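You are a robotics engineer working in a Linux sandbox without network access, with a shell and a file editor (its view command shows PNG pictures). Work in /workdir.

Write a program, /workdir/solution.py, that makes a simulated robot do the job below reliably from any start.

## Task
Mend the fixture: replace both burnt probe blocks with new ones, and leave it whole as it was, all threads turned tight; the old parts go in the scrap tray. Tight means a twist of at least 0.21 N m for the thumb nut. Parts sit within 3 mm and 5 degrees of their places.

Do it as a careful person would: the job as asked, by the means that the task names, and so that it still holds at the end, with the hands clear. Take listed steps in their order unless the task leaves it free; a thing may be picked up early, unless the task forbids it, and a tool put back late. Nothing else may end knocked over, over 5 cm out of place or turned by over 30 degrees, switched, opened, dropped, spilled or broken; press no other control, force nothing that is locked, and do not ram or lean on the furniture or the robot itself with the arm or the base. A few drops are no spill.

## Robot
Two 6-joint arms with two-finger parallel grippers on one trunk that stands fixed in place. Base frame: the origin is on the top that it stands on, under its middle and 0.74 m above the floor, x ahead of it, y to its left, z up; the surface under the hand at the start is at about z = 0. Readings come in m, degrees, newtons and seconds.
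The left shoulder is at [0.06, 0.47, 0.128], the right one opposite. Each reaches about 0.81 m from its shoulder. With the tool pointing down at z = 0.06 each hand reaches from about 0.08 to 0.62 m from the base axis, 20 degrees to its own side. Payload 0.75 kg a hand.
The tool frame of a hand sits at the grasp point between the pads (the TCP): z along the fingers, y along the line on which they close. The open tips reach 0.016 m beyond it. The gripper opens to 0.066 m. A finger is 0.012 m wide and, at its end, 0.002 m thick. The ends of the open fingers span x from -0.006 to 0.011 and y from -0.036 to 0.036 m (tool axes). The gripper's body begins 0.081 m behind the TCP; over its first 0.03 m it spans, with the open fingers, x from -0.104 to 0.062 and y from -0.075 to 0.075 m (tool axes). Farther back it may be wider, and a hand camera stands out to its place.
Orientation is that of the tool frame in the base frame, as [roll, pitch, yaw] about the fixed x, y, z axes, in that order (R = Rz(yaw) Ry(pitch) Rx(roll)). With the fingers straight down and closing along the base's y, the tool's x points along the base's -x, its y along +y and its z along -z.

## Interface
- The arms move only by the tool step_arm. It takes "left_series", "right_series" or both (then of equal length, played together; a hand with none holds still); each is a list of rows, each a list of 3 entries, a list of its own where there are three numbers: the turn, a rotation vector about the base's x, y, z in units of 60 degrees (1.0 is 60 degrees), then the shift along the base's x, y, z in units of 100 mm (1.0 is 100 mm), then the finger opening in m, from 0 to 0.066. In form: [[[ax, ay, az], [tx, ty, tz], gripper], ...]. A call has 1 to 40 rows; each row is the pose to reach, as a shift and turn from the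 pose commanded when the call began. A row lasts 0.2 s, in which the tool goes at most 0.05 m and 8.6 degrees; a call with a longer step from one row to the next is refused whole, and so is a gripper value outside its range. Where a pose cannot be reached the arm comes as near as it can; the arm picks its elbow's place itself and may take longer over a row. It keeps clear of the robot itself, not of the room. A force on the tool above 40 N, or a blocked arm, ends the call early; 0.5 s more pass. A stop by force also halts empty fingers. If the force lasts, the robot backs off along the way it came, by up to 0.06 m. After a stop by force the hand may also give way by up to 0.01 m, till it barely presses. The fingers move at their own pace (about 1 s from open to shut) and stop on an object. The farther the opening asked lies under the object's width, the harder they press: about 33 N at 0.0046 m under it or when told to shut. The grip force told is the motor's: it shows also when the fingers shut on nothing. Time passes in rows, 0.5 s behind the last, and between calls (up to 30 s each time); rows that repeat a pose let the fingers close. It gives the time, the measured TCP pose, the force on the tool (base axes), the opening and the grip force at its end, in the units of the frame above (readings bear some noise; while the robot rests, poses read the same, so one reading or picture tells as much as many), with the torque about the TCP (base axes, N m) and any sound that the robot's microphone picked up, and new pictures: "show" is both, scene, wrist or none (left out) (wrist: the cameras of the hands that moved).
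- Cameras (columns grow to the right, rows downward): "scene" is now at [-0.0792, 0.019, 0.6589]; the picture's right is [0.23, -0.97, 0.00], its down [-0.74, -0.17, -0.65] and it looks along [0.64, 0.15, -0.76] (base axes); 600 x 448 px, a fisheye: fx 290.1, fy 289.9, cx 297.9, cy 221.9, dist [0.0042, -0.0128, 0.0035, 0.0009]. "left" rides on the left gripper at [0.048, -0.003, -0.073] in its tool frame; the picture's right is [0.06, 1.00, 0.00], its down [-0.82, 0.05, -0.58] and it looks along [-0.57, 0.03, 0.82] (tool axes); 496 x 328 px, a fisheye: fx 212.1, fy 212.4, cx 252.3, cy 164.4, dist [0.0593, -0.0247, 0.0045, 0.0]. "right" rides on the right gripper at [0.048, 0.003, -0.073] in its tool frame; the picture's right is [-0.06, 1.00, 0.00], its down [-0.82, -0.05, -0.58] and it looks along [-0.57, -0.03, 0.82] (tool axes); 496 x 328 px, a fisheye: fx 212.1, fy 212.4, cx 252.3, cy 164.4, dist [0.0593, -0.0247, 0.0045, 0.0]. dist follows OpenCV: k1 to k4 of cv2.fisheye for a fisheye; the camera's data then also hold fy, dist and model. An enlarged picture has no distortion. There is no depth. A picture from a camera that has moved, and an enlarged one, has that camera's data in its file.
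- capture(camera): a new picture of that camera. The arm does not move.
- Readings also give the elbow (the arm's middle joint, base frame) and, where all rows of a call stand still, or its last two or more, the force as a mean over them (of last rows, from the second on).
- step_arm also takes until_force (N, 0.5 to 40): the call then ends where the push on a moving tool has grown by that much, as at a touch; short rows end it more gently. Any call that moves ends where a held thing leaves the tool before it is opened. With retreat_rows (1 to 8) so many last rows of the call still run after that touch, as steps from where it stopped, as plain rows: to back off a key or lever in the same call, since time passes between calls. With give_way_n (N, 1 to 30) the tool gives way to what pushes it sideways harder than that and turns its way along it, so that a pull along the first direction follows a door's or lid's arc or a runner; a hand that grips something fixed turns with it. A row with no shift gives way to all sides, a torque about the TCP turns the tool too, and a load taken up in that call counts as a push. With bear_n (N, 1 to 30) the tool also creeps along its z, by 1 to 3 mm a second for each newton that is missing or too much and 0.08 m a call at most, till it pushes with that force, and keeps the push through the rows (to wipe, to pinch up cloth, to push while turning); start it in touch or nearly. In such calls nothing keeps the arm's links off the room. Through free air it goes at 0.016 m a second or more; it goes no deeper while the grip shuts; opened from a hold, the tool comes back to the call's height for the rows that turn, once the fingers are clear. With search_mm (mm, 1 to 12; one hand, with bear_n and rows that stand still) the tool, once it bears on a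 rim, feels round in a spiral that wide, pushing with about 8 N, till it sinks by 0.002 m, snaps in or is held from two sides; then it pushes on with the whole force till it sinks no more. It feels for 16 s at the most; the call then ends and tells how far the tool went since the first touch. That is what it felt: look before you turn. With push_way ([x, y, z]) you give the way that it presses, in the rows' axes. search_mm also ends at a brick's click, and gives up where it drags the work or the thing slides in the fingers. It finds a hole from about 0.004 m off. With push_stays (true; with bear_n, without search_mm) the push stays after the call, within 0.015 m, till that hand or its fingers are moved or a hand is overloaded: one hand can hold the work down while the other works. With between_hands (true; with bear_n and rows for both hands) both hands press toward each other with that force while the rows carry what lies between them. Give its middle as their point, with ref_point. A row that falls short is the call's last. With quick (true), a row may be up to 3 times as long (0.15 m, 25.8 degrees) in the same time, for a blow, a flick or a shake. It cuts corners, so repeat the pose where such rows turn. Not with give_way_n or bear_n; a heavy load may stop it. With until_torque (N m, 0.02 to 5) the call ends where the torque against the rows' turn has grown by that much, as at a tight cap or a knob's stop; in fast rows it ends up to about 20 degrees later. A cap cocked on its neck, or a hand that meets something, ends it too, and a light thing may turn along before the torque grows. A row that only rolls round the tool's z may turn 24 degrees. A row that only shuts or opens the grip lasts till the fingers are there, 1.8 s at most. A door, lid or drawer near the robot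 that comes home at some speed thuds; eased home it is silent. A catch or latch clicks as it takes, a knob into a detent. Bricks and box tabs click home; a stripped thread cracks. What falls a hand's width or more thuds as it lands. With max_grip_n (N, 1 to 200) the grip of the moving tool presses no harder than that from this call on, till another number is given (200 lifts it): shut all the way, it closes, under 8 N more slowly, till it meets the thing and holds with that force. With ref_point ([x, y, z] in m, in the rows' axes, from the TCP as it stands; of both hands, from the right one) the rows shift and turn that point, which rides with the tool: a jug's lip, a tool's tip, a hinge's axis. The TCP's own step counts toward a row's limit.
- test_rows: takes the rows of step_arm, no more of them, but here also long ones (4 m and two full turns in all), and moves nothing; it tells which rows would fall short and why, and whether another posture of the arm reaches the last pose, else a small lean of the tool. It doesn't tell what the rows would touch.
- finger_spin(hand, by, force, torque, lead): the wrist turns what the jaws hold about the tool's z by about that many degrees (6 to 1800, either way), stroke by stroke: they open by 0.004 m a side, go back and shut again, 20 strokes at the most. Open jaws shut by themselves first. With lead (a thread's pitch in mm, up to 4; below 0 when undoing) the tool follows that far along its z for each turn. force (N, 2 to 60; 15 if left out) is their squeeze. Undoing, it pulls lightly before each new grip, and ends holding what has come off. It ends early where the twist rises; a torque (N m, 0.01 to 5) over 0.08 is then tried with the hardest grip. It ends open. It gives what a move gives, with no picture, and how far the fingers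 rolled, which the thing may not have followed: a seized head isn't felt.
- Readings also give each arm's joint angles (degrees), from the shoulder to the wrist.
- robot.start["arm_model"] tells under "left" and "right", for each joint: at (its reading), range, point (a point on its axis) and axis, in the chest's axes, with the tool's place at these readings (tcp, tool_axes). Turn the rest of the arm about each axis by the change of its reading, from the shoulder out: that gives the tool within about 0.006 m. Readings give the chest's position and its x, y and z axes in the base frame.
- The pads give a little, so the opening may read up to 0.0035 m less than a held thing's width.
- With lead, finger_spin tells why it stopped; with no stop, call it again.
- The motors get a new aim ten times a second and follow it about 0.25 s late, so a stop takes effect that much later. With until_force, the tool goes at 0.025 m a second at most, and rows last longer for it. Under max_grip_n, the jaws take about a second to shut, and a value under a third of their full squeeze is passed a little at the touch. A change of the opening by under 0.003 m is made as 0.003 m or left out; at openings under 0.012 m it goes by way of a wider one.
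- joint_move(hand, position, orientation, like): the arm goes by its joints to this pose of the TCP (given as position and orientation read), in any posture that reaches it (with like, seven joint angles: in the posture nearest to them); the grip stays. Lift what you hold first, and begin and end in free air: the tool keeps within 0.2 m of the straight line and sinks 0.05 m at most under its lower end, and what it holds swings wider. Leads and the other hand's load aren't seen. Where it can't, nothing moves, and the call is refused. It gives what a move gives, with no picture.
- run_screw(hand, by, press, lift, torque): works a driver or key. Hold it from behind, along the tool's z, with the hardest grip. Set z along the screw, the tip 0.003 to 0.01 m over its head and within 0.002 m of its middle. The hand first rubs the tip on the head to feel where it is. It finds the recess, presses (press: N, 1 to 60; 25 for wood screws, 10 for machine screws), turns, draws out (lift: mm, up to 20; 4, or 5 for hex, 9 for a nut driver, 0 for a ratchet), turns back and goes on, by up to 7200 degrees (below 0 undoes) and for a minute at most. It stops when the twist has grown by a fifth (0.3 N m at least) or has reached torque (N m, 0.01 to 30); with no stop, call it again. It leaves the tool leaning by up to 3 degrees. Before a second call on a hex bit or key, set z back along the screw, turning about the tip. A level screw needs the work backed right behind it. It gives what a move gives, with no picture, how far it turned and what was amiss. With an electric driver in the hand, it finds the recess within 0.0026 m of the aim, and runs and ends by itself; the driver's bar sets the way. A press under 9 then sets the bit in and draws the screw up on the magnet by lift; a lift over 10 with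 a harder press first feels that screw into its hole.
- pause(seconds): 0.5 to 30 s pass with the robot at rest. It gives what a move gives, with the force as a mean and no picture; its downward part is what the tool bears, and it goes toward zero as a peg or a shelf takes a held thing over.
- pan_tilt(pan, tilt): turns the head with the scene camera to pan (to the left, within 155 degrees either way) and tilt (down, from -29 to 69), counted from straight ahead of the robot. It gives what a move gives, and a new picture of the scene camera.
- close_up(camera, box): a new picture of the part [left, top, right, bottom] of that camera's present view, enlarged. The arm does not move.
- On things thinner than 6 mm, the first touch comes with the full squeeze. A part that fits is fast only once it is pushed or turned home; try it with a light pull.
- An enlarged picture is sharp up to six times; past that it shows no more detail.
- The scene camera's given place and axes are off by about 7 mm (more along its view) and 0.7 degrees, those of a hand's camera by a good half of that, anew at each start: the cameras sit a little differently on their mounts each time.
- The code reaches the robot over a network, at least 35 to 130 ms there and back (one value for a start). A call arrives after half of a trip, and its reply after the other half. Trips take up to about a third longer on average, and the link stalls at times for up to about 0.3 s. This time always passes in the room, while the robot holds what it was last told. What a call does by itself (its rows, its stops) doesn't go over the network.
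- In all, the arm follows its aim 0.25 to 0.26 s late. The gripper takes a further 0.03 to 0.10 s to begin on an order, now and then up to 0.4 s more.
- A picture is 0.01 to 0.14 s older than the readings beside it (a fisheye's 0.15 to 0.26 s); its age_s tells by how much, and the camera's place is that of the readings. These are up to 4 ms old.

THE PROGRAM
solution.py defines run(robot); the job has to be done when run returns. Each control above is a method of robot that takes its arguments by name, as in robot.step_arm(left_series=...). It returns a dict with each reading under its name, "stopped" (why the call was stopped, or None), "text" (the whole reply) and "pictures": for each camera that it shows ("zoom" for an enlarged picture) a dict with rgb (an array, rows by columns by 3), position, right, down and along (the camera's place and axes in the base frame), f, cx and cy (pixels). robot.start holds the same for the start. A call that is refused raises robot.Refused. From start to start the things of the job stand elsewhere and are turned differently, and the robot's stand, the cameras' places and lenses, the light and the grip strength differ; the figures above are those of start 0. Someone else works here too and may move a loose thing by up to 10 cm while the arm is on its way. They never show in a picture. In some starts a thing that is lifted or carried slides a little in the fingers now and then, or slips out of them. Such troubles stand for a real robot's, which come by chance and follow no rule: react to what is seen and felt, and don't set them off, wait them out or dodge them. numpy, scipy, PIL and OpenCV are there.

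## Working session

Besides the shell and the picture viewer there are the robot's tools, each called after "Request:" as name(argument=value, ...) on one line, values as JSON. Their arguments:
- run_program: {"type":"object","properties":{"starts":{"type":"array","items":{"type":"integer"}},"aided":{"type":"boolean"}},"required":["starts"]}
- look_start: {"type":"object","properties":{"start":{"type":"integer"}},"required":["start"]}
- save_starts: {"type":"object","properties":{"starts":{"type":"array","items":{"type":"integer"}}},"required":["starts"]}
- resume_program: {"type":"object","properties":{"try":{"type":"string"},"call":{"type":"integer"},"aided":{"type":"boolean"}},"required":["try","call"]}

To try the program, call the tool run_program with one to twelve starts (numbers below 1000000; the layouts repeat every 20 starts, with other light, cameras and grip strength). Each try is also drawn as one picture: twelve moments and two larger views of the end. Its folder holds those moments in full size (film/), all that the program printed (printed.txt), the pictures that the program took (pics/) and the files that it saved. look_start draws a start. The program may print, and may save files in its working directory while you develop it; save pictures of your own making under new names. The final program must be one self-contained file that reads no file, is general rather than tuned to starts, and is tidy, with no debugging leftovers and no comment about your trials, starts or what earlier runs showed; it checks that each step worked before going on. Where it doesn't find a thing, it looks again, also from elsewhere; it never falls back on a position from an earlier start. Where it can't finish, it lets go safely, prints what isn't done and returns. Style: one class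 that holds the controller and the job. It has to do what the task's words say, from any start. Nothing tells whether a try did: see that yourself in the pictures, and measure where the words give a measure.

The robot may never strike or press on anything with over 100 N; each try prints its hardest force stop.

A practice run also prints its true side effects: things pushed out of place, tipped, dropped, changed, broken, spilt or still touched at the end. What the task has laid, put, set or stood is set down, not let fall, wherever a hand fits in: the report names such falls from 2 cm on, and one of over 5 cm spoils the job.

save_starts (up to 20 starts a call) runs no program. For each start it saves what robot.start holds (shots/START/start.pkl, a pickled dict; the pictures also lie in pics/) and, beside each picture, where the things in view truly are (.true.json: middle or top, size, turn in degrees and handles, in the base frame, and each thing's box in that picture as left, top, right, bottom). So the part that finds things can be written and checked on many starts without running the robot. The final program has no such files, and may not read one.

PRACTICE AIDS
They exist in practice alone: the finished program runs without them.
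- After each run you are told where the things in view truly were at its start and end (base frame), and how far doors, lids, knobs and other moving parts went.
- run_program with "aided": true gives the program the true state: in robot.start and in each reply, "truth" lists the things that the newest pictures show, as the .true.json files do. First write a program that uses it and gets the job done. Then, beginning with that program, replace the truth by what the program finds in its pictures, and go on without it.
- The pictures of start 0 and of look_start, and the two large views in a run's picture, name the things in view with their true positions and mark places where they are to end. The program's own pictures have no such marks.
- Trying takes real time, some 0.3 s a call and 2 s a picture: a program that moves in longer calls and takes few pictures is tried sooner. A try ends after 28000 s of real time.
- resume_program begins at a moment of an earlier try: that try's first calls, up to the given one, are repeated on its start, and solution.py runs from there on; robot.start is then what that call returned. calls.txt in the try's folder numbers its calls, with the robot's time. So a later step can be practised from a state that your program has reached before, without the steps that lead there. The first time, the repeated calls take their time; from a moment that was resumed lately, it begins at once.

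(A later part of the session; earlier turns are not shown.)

```bash
cd /workdir; cat dev/c_job.py | sed -n 520,775p
```

```text
        self.take_hold(hand, part, self.where(part))
        self.lift(hand, part["entry"] + 0.017 - part["seat"], 16)

    def put_on(self, hand, part):
        """Lower the held part into its place; it is let go only when it has got there."""
        arm = self.hands[hand]
        home = self.handy(hand, at_height(self.seat(part), part["stop"]))
        above = shift(z=part["entry"] + 0.006 - part["stop"])
        self.go(hand, at_height(self.carry_pose(hand, home), TRAVEL))
        self.sight_held(hand, self.hand_view(hand))
        for _ in range(3):
            if abs(pitch(self.carry_pose(hand, home))) > 24:
                raise Trouble(f"the {part['kind']} has swung in the fingers")
            self.settle(hand, shift(z=0.004) @ above @ self.carry_pose(hand, home), 0.002, 0.003, pace=0.006)
            view = self.hand_view(hand)
            self.sight_held(hand, view)
            if "plate" not in part["kind"]:  # a plate hides the base
                self.sight_fixture(hand, view)
            self.settle(hand, above @ self.carry_pose(hand, home), 0.0005, 0.0025)
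            self.insert(hand, self.carry_pose(hand, home))
            self.sight_held(hand, self.hand_view(hand))
            if gap(self.tool(hand) @ arm["grasp"], home)[2] < 0.003:
                part.update(fitted=True, raised=part["stop"] - part["seat"])
                return self.let_go(hand, part)
            self.lift(hand, self.way_to(hand, above @ self.carry_pose(hand, home))[2], 10)
        raise Trouble(f"the {part['kind']} doesn't go into its place")

    def check_seat(self, hand, part, height):
        """See that a part is at its place, no higher than this."""
        view = self.hand_view(hand)
        if not (self.sight_fixture(hand, view) and self.sight_seated(view, part)):
            raise Trouble(f"the {part['kind']} isn't seen at its place")
        if part["seat"] + part["raised"] > height + 0.003:
            raise Trouble(f"the {part['kind']} stands too high")

    # -- the nuts

    def straddle(self, hand, nut, angle):
        """Put the open fingers round a nut on its stud, with the wrist at the start of a stroke."""
        G = self.reach_seat(hand, nut)
        self.learn_sag(hand, angle)
        self.settle(hand, pose(G[:3, 3]) @ spin(heading(self.tool(hand))) @ DOWN, 0.0007, 0.0012)

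    def roll_back(self, hand, nut, angle):
        """Open the fingers and turn them round the nut, keeping them at its height."""
        tool = self.tool(hand)
        target = at_height(tool, self.grasp_pose(hand, nut, self.where(nut))[2, 3])
        rise = self.way_to(hand, target)[2] + gap(target, tool)[2] / 2
        self.roll(hand, angle, nut["opening"], np.clip(rise, -0.002, 0.005))

    def unscrew(self, hand, nut):
        """Turn a nut off its stud stroke by stroke; a light pull tells when it is free."""
        self.straddle(hand, nut, HIGH)
        for _ in range(14):
            self.roll_back(hand, nut, HIGH)
            self.roll(hand, LOW, 0.0, LEAD)
            if not self.holds(hand, nut):
                raise Trouble("the fingers missed the nut")
            nut["raised"] = min(nut["raised"] + LEAD, 0.008)
            if nut["raised"] > 0.007:
                before = self.tool(hand)
                self.shake(hand, np.r_[0, 0, 0.008, 0, 0, 0])
                lifted = gap(self.tool(hand), before)[2]
                if lifted > 0.003:
                    self.take_hold(hand, nut, shift(z=lifted) @ self.where(nut))
                    self.rise(hand)
                    self.roll(hand, 0)
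                    return
                self.sink(hand, 0.008)
        raise Trouble("a nut doesn't come off")

    def tighten(self, hand, nut):
        """Turn a nut on in small steps till the wrist bears the full twist; gives whether it does."""
        self.let_go(hand, nut)
        self.straddle(hand, nut, LOW)
        self.grip(hand, 0.0)
        for _ in range(24):
            self.roll(hand, self.wrist(hand) + 3)
            if not self.holds(hand, nut):
                raise Trouble("the nut slipped out of the fingers")
            torques = [self.state[hand + "_wrist_torque"][2]]
            while len(torques) < 4 and np.mean(torques) > TWIST - 0.04:
                torques.append(self.call("pause", seconds=0.5)[hand + "_wrist_torque"][2])
            if np.mean(torques) > TWIST:
                return True
        return False

    # -- the steps of the job

    def fetch(self, part, goal=None):
        """Get a part into a hand that reaches the goal, by way of the mat if need be; gives that hand."""
        reach = REACH + 0.03 * ("block" in part["kind"])
        for _ in range(6):
            T = self.where(part)
            to = T if goal is None else goal
            if max(self.radius(self.nearer(P), P) for P in (T, to)) > reach:
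                raise Trouble(f"the {part['kind']} or its goal is out of reach")
            hand = min(SIDE, key=lambda h: max(self.radius(h, T), self.radius(h, to)) + 0.002 * SIDE[h])
            if self.radius(hand, T) > reach or lean(T) > ASKEW:
                hand = self.nearer(T)
            if hand == part["balked"] and self.radius(OTHER[hand], T) <= reach:
                hand = OTHER[hand]
            direct, plain = self.radius(hand, to) <= reach, True
            self.use(hand)
            if not part["fitted"]:
                plain = self.pick_up(hand, part, to if direct else T)
            elif part["kind"] == "nut":
                self.unscrew(hand, part)
            else:
                self.take_off(hand, part)
            if part["inverted"]:
                self.turn_over(hand, part)
            elif direct and (plain or part["kind"] == "burnt block"):
                return hand
            else:
                self.set_down(hand, self.free_spots(part, [hand] if direct or lean(T) > ASKEW else SIDE))
        raise Trouble(f"the {part['kind']} can't be stood up")

    def set_aside(self, part):
        """Take a nut or a plate off, and lay it on the mat."""
        self.survey()
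        hand = self.fetch(part)
        self.set_down(hand, self.free_spots(part, [hand]))
        if not self.search_view(self.hand_view(hand), part, part["pose"]):
            raise Trouble(f"the {part['kind']} isn't seen where it was set down")

    def scrap(self, block):
        """Stand a burnt block in its half of the scrap tray."""
        tray = self.scrap_tray
        self.survey()
        if not self.scrapped(block):
            hand = self.fetch(block, tray["pose"])
            if not any(self.search_view(self.look_at(hand, tray["pose"], z), tray, tray["pose"]) for z in (0.15, 0.2)):
                raise Trouble("the scrap tray isn't where it was")
            spots = [level(tray["pose"] @ shift(0, y, TRAY_FLOOR)) for y in (-0.03, 0.03)]
            others = [p["pose"] for p in self.loose_parts(block) if p["kind"] == block["kind"]] or [self.fixture]
            self.set_down(hand, [max(spots, key=lambda T: min(distance(T, P) for P in others))])
        view = self.look_at(self.nearer(tray["pose"]), tray["pose"])
        if not (self.search_view(view, tray, tray["pose"]) and self.search_view(view, block, block["pose"])
                and self.scrapped(block)):
            raise Trouble("the burnt block isn't seen in the scrap tray")

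    def scrapped(self, block):
        x, y, z = apply(inv(self.scrap_tray["pose"]) @ self.where(block), block["solids"][0]["middle"])
        return not block["fitted"] and abs(x) < 0.042 and abs(y) < 0.057 and z < 0.028

    def put_back(self, part):
        if not part["fitted"] or part["seat"] + part["raised"] > part["stop"] + 0.003:
            self.survey()
            hand = self.fetch(part, self.seat(part))
            self.put_on(hand, part)
            self.check_seat(hand, part, part["stop"])

    def screw_down(self, nut):
        """Put a nut on its stud, run it down till it meets the plate, and tighten it."""
        self.put_back(nut)
        hand = self.nearer(self.seat(nut))
        self.use(hand)
        self.straddle(hand, nut, LOW)
        for stroke in range(11):
            self.roll_back(hand, nut, LOW)
            push = 0.003 * (stroke == 0)
            reply = self.roll(hand, HIGH, 0.0, -LEAD - push, 22 if nut["raised"] > 0.003 else 11, until_torque=0.12)
            nut["raised"] = max(nut["raised"] - LEAD, 0)
            if reply["stopped"] and self.tighten(hand, nut):
                self.let_go(hand, nut)
                self.roll(hand, 0)
                return self.check_seat(hand, nut, nut["seat"] - 0.001)
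        raise Trouble("a nut doesn't take its thread")

    def free_hands(self):
        """Draw both hands back from the work, and stand what they still hold on the mat."""
        for hand, arm in self.hands.items():
            part = arm["part"]
            if part and not self.holds(hand, part):
                part["pose"] = at_height(level(self.tool(hand) @ arm["grasp"]), 0)
                arm["part"] = part = None
            if not part and self.width(hand) > 0.004:
                self.grip(hand, min(self.width(hand) + 0.014, 0.066))
            if self.tool(hand)[2, 3] < TRAVEL - 0.01:  # slowly at first, in case the fingers are caught
                self.lift(hand, 0.036, 12)
                self.rise(hand)
            if part:
                self.set_down(hand, self.free_spots(part, [hand]))
            self.grip(hand, 0.066)
            if abs(self.wrist(hand)) > 100:
                self.roll(hand, 0)

    def attempt(self, step, *parts, tries=8):
        """Do a step; after any trouble free the hands, find the step's parts anew and do it again."""
        for count in range(tries):
            try:
                if count:
                    self.free_hands()
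                    for part in parts:
                        self.look_for(part)
                return step(*parts)
            except Trouble as trouble:
                print(f"Trouble: {trouble}.")
        raise Trouble(f"a step failed {tries} times")

    def get_ready(self):
        for hand in SIDE:
            self.calibrate_camera(hand)
        self.find_fixture()
        self.find_trays()
        for hand in SIDE:
            self.calibrate_arm(hand)

    def mend(self):
        """Do the job, and keep the list of what is still to do."""
        nuts = [self.add_part("nut", y) for y in STUDS]
        plates = [self.add_part(kind, 0) for kind in ("nest plate", "guide plate")]
        for y in POCKETS:
            block = self.add_part("block", y)
            block["solids"] = unseen(block["solids"])  # its colour isn't known yet
        self.attempt(self.get_ready, tries=3)
        for part in nuts + plates:
            self.attempt(self.set_aside, part)
        self.to_do.pop(0)
        burnt = self.attempt(self.find_burnt, tries=3)
        for block in burnt:
            self.attempt(self.scrap, block)
        self.to_do.pop(0)
        for block in burnt[::-1]:
            new = self.add_part("block", block["place"][1, 3], at_height(self.block_tray["pose"], TRAY_FLOOR))
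            self.attempt(self.put_back, new)
        self.to_do.pop(0)
        for plate in plates[::-1]:
            self.attempt(self.put_back, plate)
        self.to_do.pop(0)
        for nut in nuts:
            self.attempt(self.screw_down, nut)
        self.to_do.pop(0)

    def run(self):
        try:
            self.mend()
            print("The fixture is mended.")
        except Trouble as trouble:
            print(f"Giving up: {trouble}. Not done: {'; '.join(self.to_do)}.")
        for _ in range(3):
            try:
                self.free_hands()
                for hand in SIDE:
                    self.park(hand)
                return
            except Trouble as trouble:
                print(f"Trouble in clearing the hands: {trouble}.")


def run(robot):
    FixtureRepair(robot).run()
```

```bash
cd /workdir; cat runs/062_start132/events.txt; grep -v settle runs/062_start132/log.txt | tail -60 | cut -c1-200; echo ======; cat runs/062_start124/events.txt; grep -v settle runs/062_start124/log.txt | tail -70 | cut -c1-200
```

```text
drop guide plate [161] at [-1. -0. 66.] ok [194]
drop burnt block [211] at [ -0. -34.  97.] ok [354]
drop burnt block [371] at [ 71. 258. 114.]
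Trouble: the burnt block isn't where it was.
Trouble: the burnt block isn't in sight.
Trouble: the burnt block isn't in sight.
Trouble: the burnt block isn't in sight.
Trouble: the burnt block isn't in sight.
Trouble: the burnt block isn't in sight.
Trouble: the burnt block isn't in sight.
Trouble: the burnt block isn't in sight.
Giving up: a step failed 8 times. Not done: put the burnt blocks in the scrap tray; fit the new blocks; put the plates back; screw the nuts down tight.   [642] fit#196 sight_fixture share 0.99 d [-0.02  0.02  0.06 -0.04  0.02 -0.01]
   [642] fit#197 sight_seated share 0.03 d [ 0.01 -0.01 -0.06  0.03 -0.   -0.07]
   [642] sight_seated burnt block False raised 0.0
   [642] search_view burnt block False [359.48 210.34   0.  ] lean 0 heading 11
   [646] fit#198 sight_loose share 0.35 d [-0.    0.55 -0.04 -0.02 -0.03  0.53] [344. 252.  73.] lean 0 merit 0.19
   [646] fit#199 sight_loose share 0.40 d [-0.32  0.72 -0.07 -0.02 -0.02  0.36] [344. 252.  73.] lean 2 merit 0.24
   [646] search_view burnt block False [359.48 210.34   0.  ] lean 0 heading 11
   [651] fit#200 sight_loose share 0.31 d [ 0.01  0.04 -0.5  -0.01  0.13  1.87] [346. 258.  66.] lean 0 merit 0.17
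   [651] fit#201 sight_loose share 0.33 d [-0.26  0.89 -0.04  0.01  0.08 -0.7 ] [347. 257.  65.] lean 5 merit 0.20
   [651] search_view burnt block False [359.48 210.34   0.  ] lean 0 heading 11
   [655] search_view burnt block False [359.48 210.34   0.  ] lean 0 heading 11
   [657] fit#202 sight_fixture share 0.99 d [ 0.06 -0.42 -0.44  0.01 -0.08 -0.  ]
   [657] fit#203 sight_fixture share 1.00 d [ 0.01  0.    0.02 -0.01  0.06 -0.  ]
   [657] fit#204 sight_seated share 0.03 d [ 0.01 -0.   -0.    0.01  0.    0.02]
   [657] sight_seated burnt block False raised 0.0
   [657] search_view burnt block False [359.48 210.34   0.  ] lean 0 heading 11
   [661] fit#205 sight_loose share 0.37 d [-0.27  1.4  -0.34 -0.06 -0.05 -3.9 ] [345. 255.  68.] lean 0 merit 0.18
   [661] fit#206 sight_loose share 0.31 d [ 0.29  0.62 -0.45 -0.08  0.08  1.84] [349. 256.  70.] lean 3 merit 0.23
   [661] search_view burnt block False [359.48 210.34   0.  ] lean 0 heading 11
Trouble: the burnt block isn't in sight.
== [665] t=1303.3 free_hands [] -> 
   [667] fit#207 sight_loose share 0.44 d [ 0.16  1.63 -0.34  0.07 -0.16 -4.44] [341. 251.  69.] lean 0 merit 0.23
   [667] fit#208 sight_loose share 0.18 d [ 0.26 -0.04 -0.23  0.04  0.05  0.17] [343. 250.  76.] lean 1 merit 0.15
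   [667] search_view burnt block False [359.48 210.34   0.  ] lean 0 heading 11
   [672] fit#209 sight_loose share 0.32 d [ 1.96  0.69 -0.2  -0.06  0.05 -0.44] [343. 265.  66.] lean 0 merit 0.17
   [672] fit#210 sight_loose share 0.43 d [-0.77  1.37 -0.12 -0.01  0.11 -0.62] [345. 261.  66.] lean 8 merit 0.23
   [672] search_view burnt block False [359.48 210.34   0.  ] lean 0 heading 11
   [675] search_view burnt block False [359.48 210.34   0.  ] lean 0 heading 11
   [677] fit#211 sight_fixture share 0.93 d [ 0.14  1.69 -0.35  0.02 -0.1   0.13]
   [677] fit#212 sight_fixture share 0.94 d [ 0.01  0.03 -0.01 -0.    0.02  0.01]
   [677] fit#213 sight_seated share 0.02 d [ 0.02 -0.01  0.    0.02  0.01  0.03]
   [677] sight_seated burnt block False raised 0.0
   [677] search_view burnt block False [359.48 210.34   0.  ] lean 0 heading 11
   [680] search_view burnt block False [359.48 210.34   0.  ] lean 0 heading 11
   [685] fit#214 sight_loose share 0.33 d [0.9  0.11 0.01 0.09 0.1  1.52] [348. 265.  66.] lean 0 merit 0.18
   [685] fit#215 sight_loose share 0.36 d [ 1.09  0.84 -0.19  0.04  0.08 -0.42] [346. 265.  65.] lean 5 merit 0.20
   [685] search_view burnt block False [359.48 210.34   0.  ] lean 0 heading 11
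   [688] search_view burnt block False [359.48 210.34   0.  ] lean 0 heading 11
   [690] fit#216 sight_fixture share 0.99 d [ 0.18 -1.26  0.1   0.05 -0.06 -0.13]
   [690] fit#217 sight_fixture share 0.99 d [ 0.01 -0.02 -0.01  0.01  0.05 -0.  ]
   [690] fit#218 sight_seated share 0.05 d [ 0.02 -0.01 -0.02  0.05  0.01 -0.08]
   [690] sight_seated burnt block False raised 0.0
   [690] search_view burnt block False [359.48 210.34   0.  ] lean 0 heading 11
   [693] search_view burnt block False [359.48 210.34   0.  ] lean 0 heading 11
   [698] fit#219 sight_loose share 0.35 d [-0.13  0.45  0.04  0.02  0.16  0.93] [348. 257.  73.] lean 0 merit 0.20
   [698] fit#220 sight_loose share 0.47 d [-0.82  1.67 -0.24 -0.05  0.01 -1.11] [349. 256.  72.] lean 5 merit 0.25
   [698] search_view burnt block False [359.48 210.34   0.  ] lean 0 heading 11
   [701] search_view burnt block False [359.48 210.34   0.  ] lean 0 heading 11
   [703] search_view burnt block False [359.48 210.34   0.  ] lean 0 heading 11
   [705] fit#221 sight_fixture share 0.98 d [-0.29 -0.13  1.03 -0.02 -0.01  0.  ]
   [705] fit#222 sight_fixture share 0.98 d [-0.03 -0.    0.1  -0.04  0.04 -0.01]
   [705] fit#223 sight_seated share 0.04 d [-0.02  0.02  0.06 -0.09 -0.01 -0.02]
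   [705] sight_seated burnt block False raised 0.0
   [705] search_view burnt block False [359.48 210.34   0.  ] lean 0 heading 11
   [708] fit#224 sight_loose share 0.43 d [ 0.14  1.45 -0.18  0.12 -0.07 -3.48] [344. 250.  73.] lean 0 merit 0.24
   [708] fit#225 sight_loose share 0.43 d [-0.07  1.36 -0.46 -0.05 -0.09 -2.66] [344. 249.  72.] lean 2 merit 0.24
   [708] search_view burnt block False [359.48 210.34   0.  ] lean 0 heading 11
Trouble: the burnt block isn't in sight.
Giving up: a step failed 8 times. Not done: put the burnt blocks in the scrap tray; fit the new blocks; put the plates back; screw the nuts down tight.
== [712] t=1373.5 free_hands [] -> 
======
drop nut [64] at [-84. -85. 110.] ok [121]
drop guide plate [208] at [-201. -152.  122.] ok [243]
drop burnt block [268] at [ 79. 300.  21.] ok [282]
drop block [327] at [  59. -215.   46.] ok [389]
drop block [408] at [  4. -31.  82.]
Trouble: the nut isn't where it was.
Trouble: the block isn't where it was.
Trouble: the block isn't where it was.
Trouble: the block isn't where it was.
Trouble: the block isn't in sight.
Trouble: the block isn't where it was.
Trouble: the block isn't in sight.
Trouble: the block isn't in sight.
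Giving up: a step failed 8 times. Not done: fit the new blocks; put the plates back; screw the nuts down tight.   [710] fit#1230 sight_loose share 0.00 d [-0.  0.  0.  0.  0.  0.] [367. -73.  -7.] lean 0 merit 0.29
   [710] fit#1231 sight_loose share 0.00 d [0. 0. 0. 0. 0. 0.] [367. -72.  -6.] lean 2 merit 0.30
   [710] fit#1232 sight_loose share 0.95 d [ 0.17  0.5   0.88  0.06  0.17 -1.  ] [ 329. -142.   61.] lean 0 merit 0.47
   [710] fit#1233 sight_loose share 0.95 d [ 0.1   0.45  0.7  -0.08  0.06  2.5 ] [ 329. -144.   61.] lean 4 merit 0.48
   [710] fit#1234 sight_loose share 0.00 d [-0. -0.  0.  0.  0. -0.] [ 430. -339.  161.] lean 0 merit 0.00
   [710] fit#1235 sight_loose share 0.00 d [-0. -0.  0.  0.  0. -0.] [ 430. -339.  161.] lean 0 merit 0.00
   [710] fit#1236 sight_loose share 0.00 d [ 0. -0.  0.  0.  0. -0.] [ 423. -338.  163.] lean 0 merit 0.00
   [710] fit#1237 sight_loose share 0.00 d [ 0. -0.  0.  0.  0. -0.] [ 423. -338.  163.] lean 0 merit 0.00
   [710] fit#1238 sight_loose share 0.00 d [0. 0. 0. 0. 0. 0.] [ 455. -342.  155.] lean 0 merit 0.00
   [710] fit#1239 sight_loose share 0.00 d [0. 0. 0. 0. 0. 0.] [ 455. -342.  155.] lean 0 merit 0.00
   [710] fit#1240 sight_loose share 0.28 d [ 0.08 -0.01 -0.22 -0.03  0.05  1.06] [ 344. -248.  178.] lean 0 merit 0.31
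   [710] fit#1241 sight_loose share 0.20 d [ 0.12 -0.15  0.17 -0.75  0.34  1.37] [ 353. -244.  185.] lean 88 merit 0.39
   [710] fit#1242 sight_loose share 0.28 d [ 0.09 -0.24  0.35  0.   -0.    0.08] [ 347. -244.  180.] lean 0 merit 0.29
   [710] fit#1243 sight_loose share 0.41 d [ 0.31  0.36 -0.45  0.62 -0.8  -1.67] [ 357. -245.  189.] lean 91 merit 0.42
   [710] fit#1244 sight_loose share 0.22 d [ 0.1  -0.28 -0.31  0.08  0.11  1.27] [ 342. -244.  179.] lean 0 merit 0.26
   [710] fit#1245 sight_loose share 0.26 d [-1.07 -0.26  0.48  0.51  1.   -1.06] [ 352. -247.  183.] lean 70 merit 0.40
   [710] search_view block False [ 328.37 -238.36   13.95] lean 78 heading 69
   [714] fit#1246 sight_loose share 0.00 d [ 0.  0. -0.  0.  0.  0.] [ 307. -259.   14.] lean 78 merit 0.00
   [714] fit#1247 sight_loose share 0.20 d [ 1.27 -0.15 -0.13  0.    0.06  0.4 ] [450. 175.  46.] lean 0 merit 0.43
   [714] fit#1248 sight_loose share 0.68 d [-0.33  0.07  0.33  0.38  2.91  0.31] [428. 182.  66.] lean 29 merit 0.55
   [714] fit#1249 sight_loose share 0.27 d [-0.54  0.22 -0.03 -0.02  0.07 -0.02] [339. 252. 177.] lean 0 merit 0.21
   [714] fit#1250 sight_loose share 0.39 d [ 0.2  -0.1   0.08 -0.91 -0.56 -0.28] [345. 259. 185.] lean 98 merit 0.47
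   [714] fit#1251 sight_loose share 0.33 d [-0.35  0.18 -0.27 -0.03  0.06  0.12] [338. 252. 177.] lean 0 merit 0.25
   [714] fit#1252 sight_loose share 0.32 d [ 0.19 -0.01  0.07  0.93 -0.54 -2.57] [339. 261. 183.] lean 70 merit 0.42
   [714] fit#1253 sight_loose share 0.31 d [ 0.07 -0.08  0.29  0.01 -0.05 -1.19] [340. 250. 177.] lean 0 merit 0.22
   [714] fit#1254 sight_loose share 0.20 d [ 0.11 -0.41 -0.61 -1.37  0.62  0.23] [336. 246. 179.] lean 64 merit 0.33
   [714] search_view block False [ 328.37 -238.36   13.95] lean 78 heading 69
   [719] fit#1255 sight_fixture share 0.92 d [ 0.04  1.42 -1.33 -0.03 -0.01  0.1 ]
   [719] fit#1256 sight_fixture share 0.93 d [ 0.02  0.01 -0.06  0.02 -0.02  0.  ]
   [719] fit#1257 sight_seated share 0.37 d [ 0.03 -0.25 -0.75  0.3  -0.02  0.26]
   [719] sight_seated block False raised 0.0
   [719] fit#1258 sight_loose share 0.00 d [ 0.  0. -0.  0.  0.  0.] [ 307. -259.   14.] lean 78 merit 0.00
   [719] fit#1259 sight_loose share 0.45 d [-0.54  0.47 -0.17 -0.04 -0.03  0.97] [312. -41.  81.] lean 0 merit 0.38
   [719] fit#1260 sight_loose share 0.49 d [-0.42 -0.44  0.49 -0.54 -1.38  0.06] [314. -48. 111.] lean 92 merit 0.51
   [719] fit#1261 sight_loose share 0.44 d [-0.03  0.58 -0.06 -0.03  0.05  1.42] [309. -42.  90.] lean 0 merit 0.36
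   [719] fit#1262 sight_loose share 0.50 d [ 0.2  -0.04 -0.05 -0.61 -0.98 -0.11] [316. -43. 100.] lean 90 merit 0.52
   [719] fit#1263 sight_loose share 0.43 d [-0.19  1.22  0.38 -0.12 -0.01  0.32] [356. -16.  31.] lean 0 merit 0.40
   [719] fit#1264 sight_loose share 0.41 d [-0.13  1.02  0.12 -0.07 -0.01  0.24] [358. -18.  29.] lean 5 merit 0.44
   [719] fit#1265 sight_loose share 0.00 d [ 0.  0.  0.  0.  0. -0.] [364. -88.  -2.] lean 0 merit 0.38
   [719] fit#1266 sight_loose share 0.00 d [ 0.  0.  0.  0. -0.  0.] [365. -95.   9.] lean 89 merit 0.00
   [719] fit#1267 sight_loose share 0.82 d [ 0.1  -1.15  1.22  0.02  0.01  0.16] [417. -85. 112.] lean 0 merit 0.29
   [719] fit#1268 sight_loose share 0.82 d [ 0.14 -1.17  1.23  0.02  0.06  2.48] [417. -83. 111.] lean 4 merit 0.29
   [719] fit#1269 sight_loose share 0.81 d [ 0.25 -0.95  0.93  0.02  0.01  0.12] [410. -86. 117.] lean 0 merit 0.28
   [719] fit#1270 sight_loose share 0.53 d [ 0.44  0.68 -0.07  0.05 -0.06  3.33] [417. -96. 116.] lean 46 merit 0.26
   [719] fit#1271 sight_loose share 0.00 d [ 0.  0.  0.  0.  0. -0.] [332. -78.   1.] lean 0 merit 0.39
   [719] fit#1272 sight_loose share 0.22 d [ 0.01 -0.33  0.95  0.08 -0.45 -0.33] [332. -66.  18.] lean 93 merit 0.11
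   [719] fit#1273 sight_loose share 0.30 d [-0.57 -0.   -0.29 -0.02 -0.01  1.76] [367. -56.  -3.] lean 0 merit 0.38
   [719] fit#1274 sight_loose share 0.27 d [-0.22  0.45  0.09  0.85  0.37  0.38] [364. -55.  15.] lean 92 merit 0.12
   [719] search_view block False [ 328.37 -238.36   13.95] lean 78 heading 69
   [721] fit#1275 sight_loose share 0.21 d [0.11 0.23 3.68 1.01 0.85 0.09] [ 323. -259.   15.] lean 79 merit 0.07
   [721] fit#1276 sight_loose share 0.48 d [-1.4   0.21 -1.4  -0.   -0.06 -1.03] [ 331. -126.   67.] lean 0 merit 0.42
   [721] fit#1277 sight_loose share 0.18 d [-1.05  1.12  0.53 -0.24 -0.45  0.78] [ 326. -124.   76.] lean 93 merit 0.47
   [721] fit#1278 sight_loose share 0.70 d [-3.69  0.62 -2.76 -0.03 -0.13 -0.04] [ 322. -158.   84.] lean 0 merit 0.49
   [721] fit#1279 sight_loose share 0.26 d [ 0.1   0.57 -0.45 -0.9  -0.1   0.97] [ 317. -138.   92.] lean 91 merit 0.47
   [721] fit#1280 sight_loose share 0.57 d [-0.73  0.45 -0.51  0.04  0.   -0.17] [ 298. -190.  116.] lean 0 merit 0.40
   [721] fit#1281 sight_loose share 0.84 d [-0.64  0.58 -0.67  0.05 -0.01  0.1 ] [ 299. -189.  114.] lean 6 merit 0.52
   [721] fit#1282 sight_loose share 0.00 d [0. 0. 0. 0. 0. 0.] [ 434. -326.  177.] lean 0 merit 0.00
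   [721] fit#1283 sight_loose share 0.00 d [0. 0. 0. 0. 0. 0.] [ 434. -326.  177.] lean 0 merit 0.00
   [721] fit#1284 sight_loose share 0.40 d [-1.67  1.57  0.68 -0.   -0.04 -0.31] [ 396. -256.  197.] lean 0 merit 0.21
   [721] fit#1285 sight_loose share 0.37 d [ 0.57 -0.34  0.09  0.07 -0.66  0.27] [ 403. -259.  206.] lean 90 merit 0.47
   [721] fit#1286 sight_loose share 0.00 d [0. 0. 0. 0. 0. 0.] [ 419. -323.  181.] lean 0 merit 0.00
   [721] fit#1287 sight_loose share 0.00 d [ 0. -0.  0.  0.  0.  0.] [ 419. -323.  181.] lean 0 merit 0.00
   [721] fit#1288 sight_loose share 0.36 d [ 0.82  0.03  0.44 -0.1  -0.05  2.42] [ 330. -236.  191.] lean 0 merit 0.40
   [721] fit#1289 sight_loose share 0.54 d [ 0.98 -0.07 -0.5  -0.64  0.17  1.54] [ 341. -237.  190.] lean 43 merit 0.48
   [721] fit#1290 sight_loose share 0.35 d [ 0.64 -0.12 -0.78  0.03  0.21 -1.85] [ 344. -240.  193.] lean 0 merit 0.39
   [721] fit#1291 sight_loose share 0.30 d [ 0.61  0.37 -0.49 -0.47 -0.44 -1.67] [ 353. -241.  198.] lean 59 merit 0.39
   [721] search_view block False [ 328.37 -238.36   13.95] lean 78 heading 69
Trouble: the block isn't in sight.
Giving up: a step failed 8 times. Not done: fit the new blocks; put the plates back; screw the nuts down tight.
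== [725] t=2537.3 free_hands [] -> 
```

```bash
cd /workdir; ls runs/062_start132 runs/062_start132/views runs/062_start132/pics | head -80; cat /tmp/vm.py; cat dev/hooks.py; cat dev/slip.py
```

```text
runs/062_start132:
calls.txt
ck
events.txt
film
film.png
fits
job.pkl
log.pkl
log.txt
pics
printed.txt
solution.py
views

runs/062_start132/pics:
000_left.json
000_left.png
000_right.json
000_right.png
000_scene.json
000_scene.png
003_zoom.json
003_zoom.png
006_zoom.json
006_zoom.png
009_zoom.json
009_zoom.png
011_zoom.json
011_zoom.png
012_scene.json
012_scene.png
013_scene.json
013_scene.png
014_zoom.json
014_zoom.png
015_scene.json
015_scene.png
017_zoom.json
017_zoom.png
020_zoom.json
020_zoom.png
022_zoom.json
022_zoom.png
027_zoom.json
027_zoom.png
030_zoom.json
030_zoom.png
032_zoom.json
032_zoom.png
037_scene.json
037_scene.png
040_zoom.json
040_zoom.png
044_zoom.json
044_zoom.png
081_zoom.json
081_zoom.png
091_zoom.json
091_zoom.png
096_scene.json
096_scene.png
099_zoom.json
099_zoom.png
103_zoom.json
103_zoom.png
142_zoom.json
142_zoom.png
151_zoom.json
151_zoom.png
154_scene.json
154_scene.png
157_zoom.json
157_zoom.png
160_zoom.json
160_zoom.png
169_zoom.json
169_zoom.png
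179_zoom.json
179_zoom.png
import sys,pickle,cv2,numpy as np,os
fs=sys.argv[1:]; ims=[]
for f in fs:
    im=cv2.resize(pickle.load(open(f,'rb'))[0]['rgb'],(400,400),interpolation=cv2.INTER_AREA)[...,::-1].copy()
    cv2.putText(im,os.path.basename(f),(4,14),0,.5,(0,255,255)); ims.append(im)
while len(ims)%4: ims.append(ims[0]*0)
cv2.imwrite('/tmp/m.png',np.vstack([np.hstack(ims[i:i+4]) for i in range(0,len(ims),4)]))


# ---- dev hooks
import pickle, time, os
np.set_printoptions(precision=2, suppress=True, linewidth=170)
LOG = []
def show(T):
    v = untwist(T) if np.ndim(T) == 2 else T
    return np.round(np.r_[v[:3] * 1000, np.degrees(v[3:])], 2)
_fit = fit
NCALL = [0, 0]
def fit(sights, prior, sigma, start=None, reach=12, step=0.003):
    F = _fit(sights, prior, sigma, start, reach, step)
    T, share = F[:2]
    import sys
    who = sys._getframe(1).f_code.co_name
    if who == '<genexpr>': return F
    NCALL[1] += 1
    print(f'   [{NCALL[0]}] fit#{NCALL[1]} {who} share {share:.2f} d', show(inv(prior) @ T), *([show(T)[:3].round(), f'lean {lean(T):.0f} merit {F.merit:.2f}'] if who == 'sight_loose' else []))
    os.makedirs('fits', exist_ok=True)
    for k, (view, solids) in enumerate(sights):
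        im = cv2.resize(view['rgb'], None, fx=1.5, fy=1.5, interpolation=cv2.INTER_CUBIC)
        P, uv, n, hues, o, _ = visible_edges(view, solids, T, step)
        if len(P):
            d, sc = seek_edges(view, uv, n, o, hues, 2.5)
            for p, dd, s in zip(uv, d, sc):
                col = (0, 255, 0) if abs(dd) < .6 and s > .08 else (255, 255, 0) if abs(dd) < 1.3 and s > .08 else (255, 0, 0)
                cv2.circle(im, tuple(int(v) for v in np.round(((p + .5) * 1.5 - .5) * 16)), 16, col, -1, cv2.LINE_AA, 4)
        cv2.imwrite(f'fits/{NCALL[1]:03d}_{k}.jpg', im[..., ::-1])
    pickle.dump((sights, prior, sigma, start, reach, step), open(f'fits/{NCALL[1]:03d}.pkl', 'wb'))
    return F
_call = FixtureRepair.call
def call(self, control, **k):
    r = _call(self, control, **k)
    NCALL[0] += 1
    self.ncall = NCALL[0]
    LOG.append((control, k, {a: b for a, b in r.items() if a != 'pictures'}))
    if r.get('stopped'): print(f'   [{NCALL[0]}] STOPPED', control, r['stopped'][:90])
    std = ('left_', 'right_', 'chest', 'head pan', 'time_s', 'left joints', 'right joints')
    extra = [l for l in r['text'].split('\n') if not l.startswith(std) and 'times; it has' not in l and not l.startswith(('stops so far', 'stopped in row'))]
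    if extra and control not in ('capture', 'test_rows'): print(f'   [{NCALL[0]}] {control}:', ' | '.join(extra)[:400])
    return r
FixtureRepair.call = call
_shake = FixtureRepair.shake
def _wrap_settle(f):
    def g(self, hand, target, *a, **k):
        n0 = NCALL[0]
        f(self, hand, target, *a, **k); ok = True
        print(f'   [{NCALL[0]}] t={self.state["time_s"]} settle {hand} n={NCALL[0]-n0} ok={ok} miss', show(gap(self.tool(hand), target)))
        return ok
    return g
FixtureRepair.settle = _wrap_settle(FixtureRepair.settle)
def dump(job):
    pickle.dump(LOG, open('log.pkl', 'wb'))
    pickle.dump({k: v for k, v in job.__dict__.items() if k != 'robot'}, open('job.pkl', 'wb'))
def restore(robot, path, base=None):
    job = FixtureRepair.__new__(FixtureRepair)
    job.__dict__.update(pickle.load(open('/workdir/runs/' + path, 'rb')))
    job.robot = robot
    NCALL[0] = getattr(job, 'ncall', 0) if base is None else base
    for p in job.parts:
        hue = p['solids'][0]['hue']; p.update(KINDS[p['kind']])
        if not hue: p['solids'] = unseen(p['solids'])
    if not hasattr(job, 'random'):
        job.random = np.random.default_rng(0); job.to_do = ['x'] * 5
        job.block_tray = dict(BLOCK_TRAY, pose=job.block_tray, seen=True)
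        for a in job.hands.values(): a['doubt'] = np.inf
    if not hasattr(job, 'headroom'):
        tall = np.pad(job.tall, ((50, 0), (0, 0)), constant_values=1); job.mat = np.pad(job.mat, ((50, 0), (0, 0)))
        job.headroom = cv2.distanceTransform(1 - tall, cv2.DIST_L2, 5) * CELL
    for a in job.hands.values(): a['limits'][2], a['limits'][4, 0] = (0.35, 2.65), 0.3
    for p in job.parts: p.setdefault('inverted', False); p.setdefault('balked', None)
    job.snags = getattr(job, 'snags', [])
    job.scrap_tray['solids'] = SCRAP_TRAY['solids']
    job.state = dict(robot.start) if 'left_position' in robot.start else job.state
    return job

def tell(j,h,tag=''):
    r=j.state
    print(f'  [{NCALL[0]}]',tag,'t',r['time_s'],'q',r[h+'_joint angles'],'w',j.width(h),'F',r[h+'_finger_force'],r[h+'_wrist_force'],r[h+'_wrist_torque'],'lag',show(gap(j.reading(h),j.hands[h]['rest'])))

def checkpoint(j, tag=''):
    os.makedirs('ck', exist_ok=True)
    pickle.dump({k: v for k, v in j.__dict__.items() if k != 'robot'}, open(f'ck/{NCALL[0]}.pkl', 'wb'))
    print(f'== [{NCALL[0]}] t={j.state["time_s"]} {tag}')
def _ck(name):
    f = getattr(FixtureRepair, name, None)
    if f is None: return
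    def g(self, *a, **k):
        r = f(self, *a, **k)
        checkpoint(self, f'{name} {[x["kind"] if isinstance(x, dict) else x for x in a if isinstance(x, (str, dict))]} -> {r if isinstance(r, (bool, str)) else ""}')
        return r
    setattr(FixtureRepair, name, g)
for _n in ('unscrew', 'set_down', 'take_off', 'get_ready', 'pick_up', 'put_on', 'straddle', 'set_aside', 'scrap', 'put_back', 'screw_down', 'look_for', 'free_hands', 'find_burnt', 'drag', 'turn_over'): _ck(_n)
def _after(name, say):
    f = getattr(FixtureRepair, name)
    def g(self, *a, **k):
        r = f(self, *a, **k)
        print(f'   [{NCALL[0]}] {name}', say(self, r, *a))
        return r
    setattr(FixtureRepair, name, g)
def _inhand(j, h):
    a = j.hands[h]
    g = inv(a['grasp']) @ (TIPS if a['part']['kind'] != 'nut' else shift(z=TIP))
    return f"tips in part {show(g)[:3]} pitch {pitch(g):.1f} heading {heading(g):.1f}"
_after('sight_held', lambda j, r, h, v: _inhand(j, h))
_after('sight_seated', lambda j, r, v, p: f"{p['kind']} {r} raised {p['raised'] * 1000:.1f}")
_after('choose_landing', lambda j, r, h, s: f'{show(r)[:2]} lean {lean(r):.0f} tool pitch {pitch(j.landing_pose(h, r)):.0f} heading {heading(j.landing_pose(h, r)):.0f}')
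_after('choose_grasp', lambda j, r, h, p, g: r and f'{show(r[0])[:3]} pitch {pitch(r[0]):.0f} heading {heading(r[0]):.0f} roll {np.degrees(np.arcsin(r[0][2, 1])):.0f} need {pitch(inv(p["pose"]) @ r[0]):.0f} {r[1:]}')
_after('search_view', lambda j, r, v, p, n: f"{p['kind']} {r} {show(p['pose'])[:3]} lean {lean(p['pose']):.0f} heading {heading(p['pose']):.0f}")
_after('lower', lambda j, r, h, t: f'{r * 1000:.1f} lag {j.lag(h) * 1000:.1f}')
_after('feel', lambda j, r, h, *a: f'z {j.tool(h)[2, 3] * 1000:.1f} lag {j.lag(h) * 1000:.1f}')
_after('insert', lambda j, r, h, t: f'{show(gap(j.tool(h), t))} lag {j.lag(h) * 1000:.1f}')
_after('find_fixture', lambda j, r: f'{show(j.fixture)} head {show(j.head)}')
_after('find_trays', lambda j, r: f"{show(j.block_tray['pose'])} {show(j.scrap_tray['pose'])}")
_after('calibrate_arm', lambda j, r, h: f"{h} {np.degrees(j.hands[h]['errors'][:6])} {j.hands[h]['errors'][6:] * 1000}")
_after('roll_back', lambda j, r, h, n, a: f"raised {n['raised'] * 1000:.1f} off {show(gap(j.tool(h), j.grasp_pose(h, n, j.where(n))))[:3]} lean {lean(j.tool(h)):.1f}")

_search = FixtureRepair.search_view
def search_view(self, view, part, near):
    os.makedirs('views', exist_ok=True)
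    pickle.dump((view, dict(part), near, {k: v for k, v in self.__dict__.items() if k not in ('robot', 'state', 'lens', 'mat', 'tall', 'headroom')}), open(f'views/{NCALL[0]}_{part["kind"][:5]}.pkl', 'wb'))
    return _search(self, view, part, near)
FixtureRepair.search_view = search_view
RNG=np.random.default_rng(); EVENTS=[]; STATE=dict(armed=True,left=5)
_play=FixtureRepair.play
def play(self,hand,steps,slack=0.0,**o):
    arm=self.hands[hand]; steps=np.array(steps,float)
    if arm['part'] and not o and STATE['armed'] and STATE['left'] and norm(steps[-1,:3])>0.015 and RNG.random()<0.13:
        k=RNG.integers(1,len(steps)+1)
        _play(self,hand,steps[:k],0.02)
        STATE['armed']=False; STATE['left']-=1
        T=self.tool(hand)@arm['grasp']
        EVENTS.append(f"drop {arm['part']['kind']} [{NCALL[0]}] at {show(inv(self.fixture)@T)[:3].round()}"); print('DROP',EVENTS[-1])
        arm['opening']=min(self.width(hand)+0.005,0.066)
        try: _play(self,hand,np.zeros((2,6)))
        except Trouble: pass
        raise Trouble('injected')
    return _play(self,hand,steps,slack,**o)
FixtureRepair.play=play
_attempt=FixtureRepair.attempt
def attempt(self,*a,**k):
    STATE['armed']=True; n=len(EVENTS); r=_attempt(self,*a,**k)
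    if len(EVENTS)>n: EVENTS[-1]+=f' ok [{NCALL[0]}]'
    return r
FixtureRepair.attempt=attempt
def run(robot):
    import contextlib, traceback
    j=FixtureRepair(robot); f=open('log.txt','w')
    try:
        with contextlib.redirect_stdout(f): j.run()
    except Exception: print(traceback.format_exc()[-600:])
    finally:
        f.close(); dump(j)
        L=[l.strip() for l in open('log.txt') if l.startswith(('Trouble','Giving','The fixture')) and 'injected' not in l]
        print(len(EVENTS),'drops;',len(L)-1,'other troubles;',L[-1][:70]); open('events.txt','w').write('\n'.join(EVENTS+L))
```

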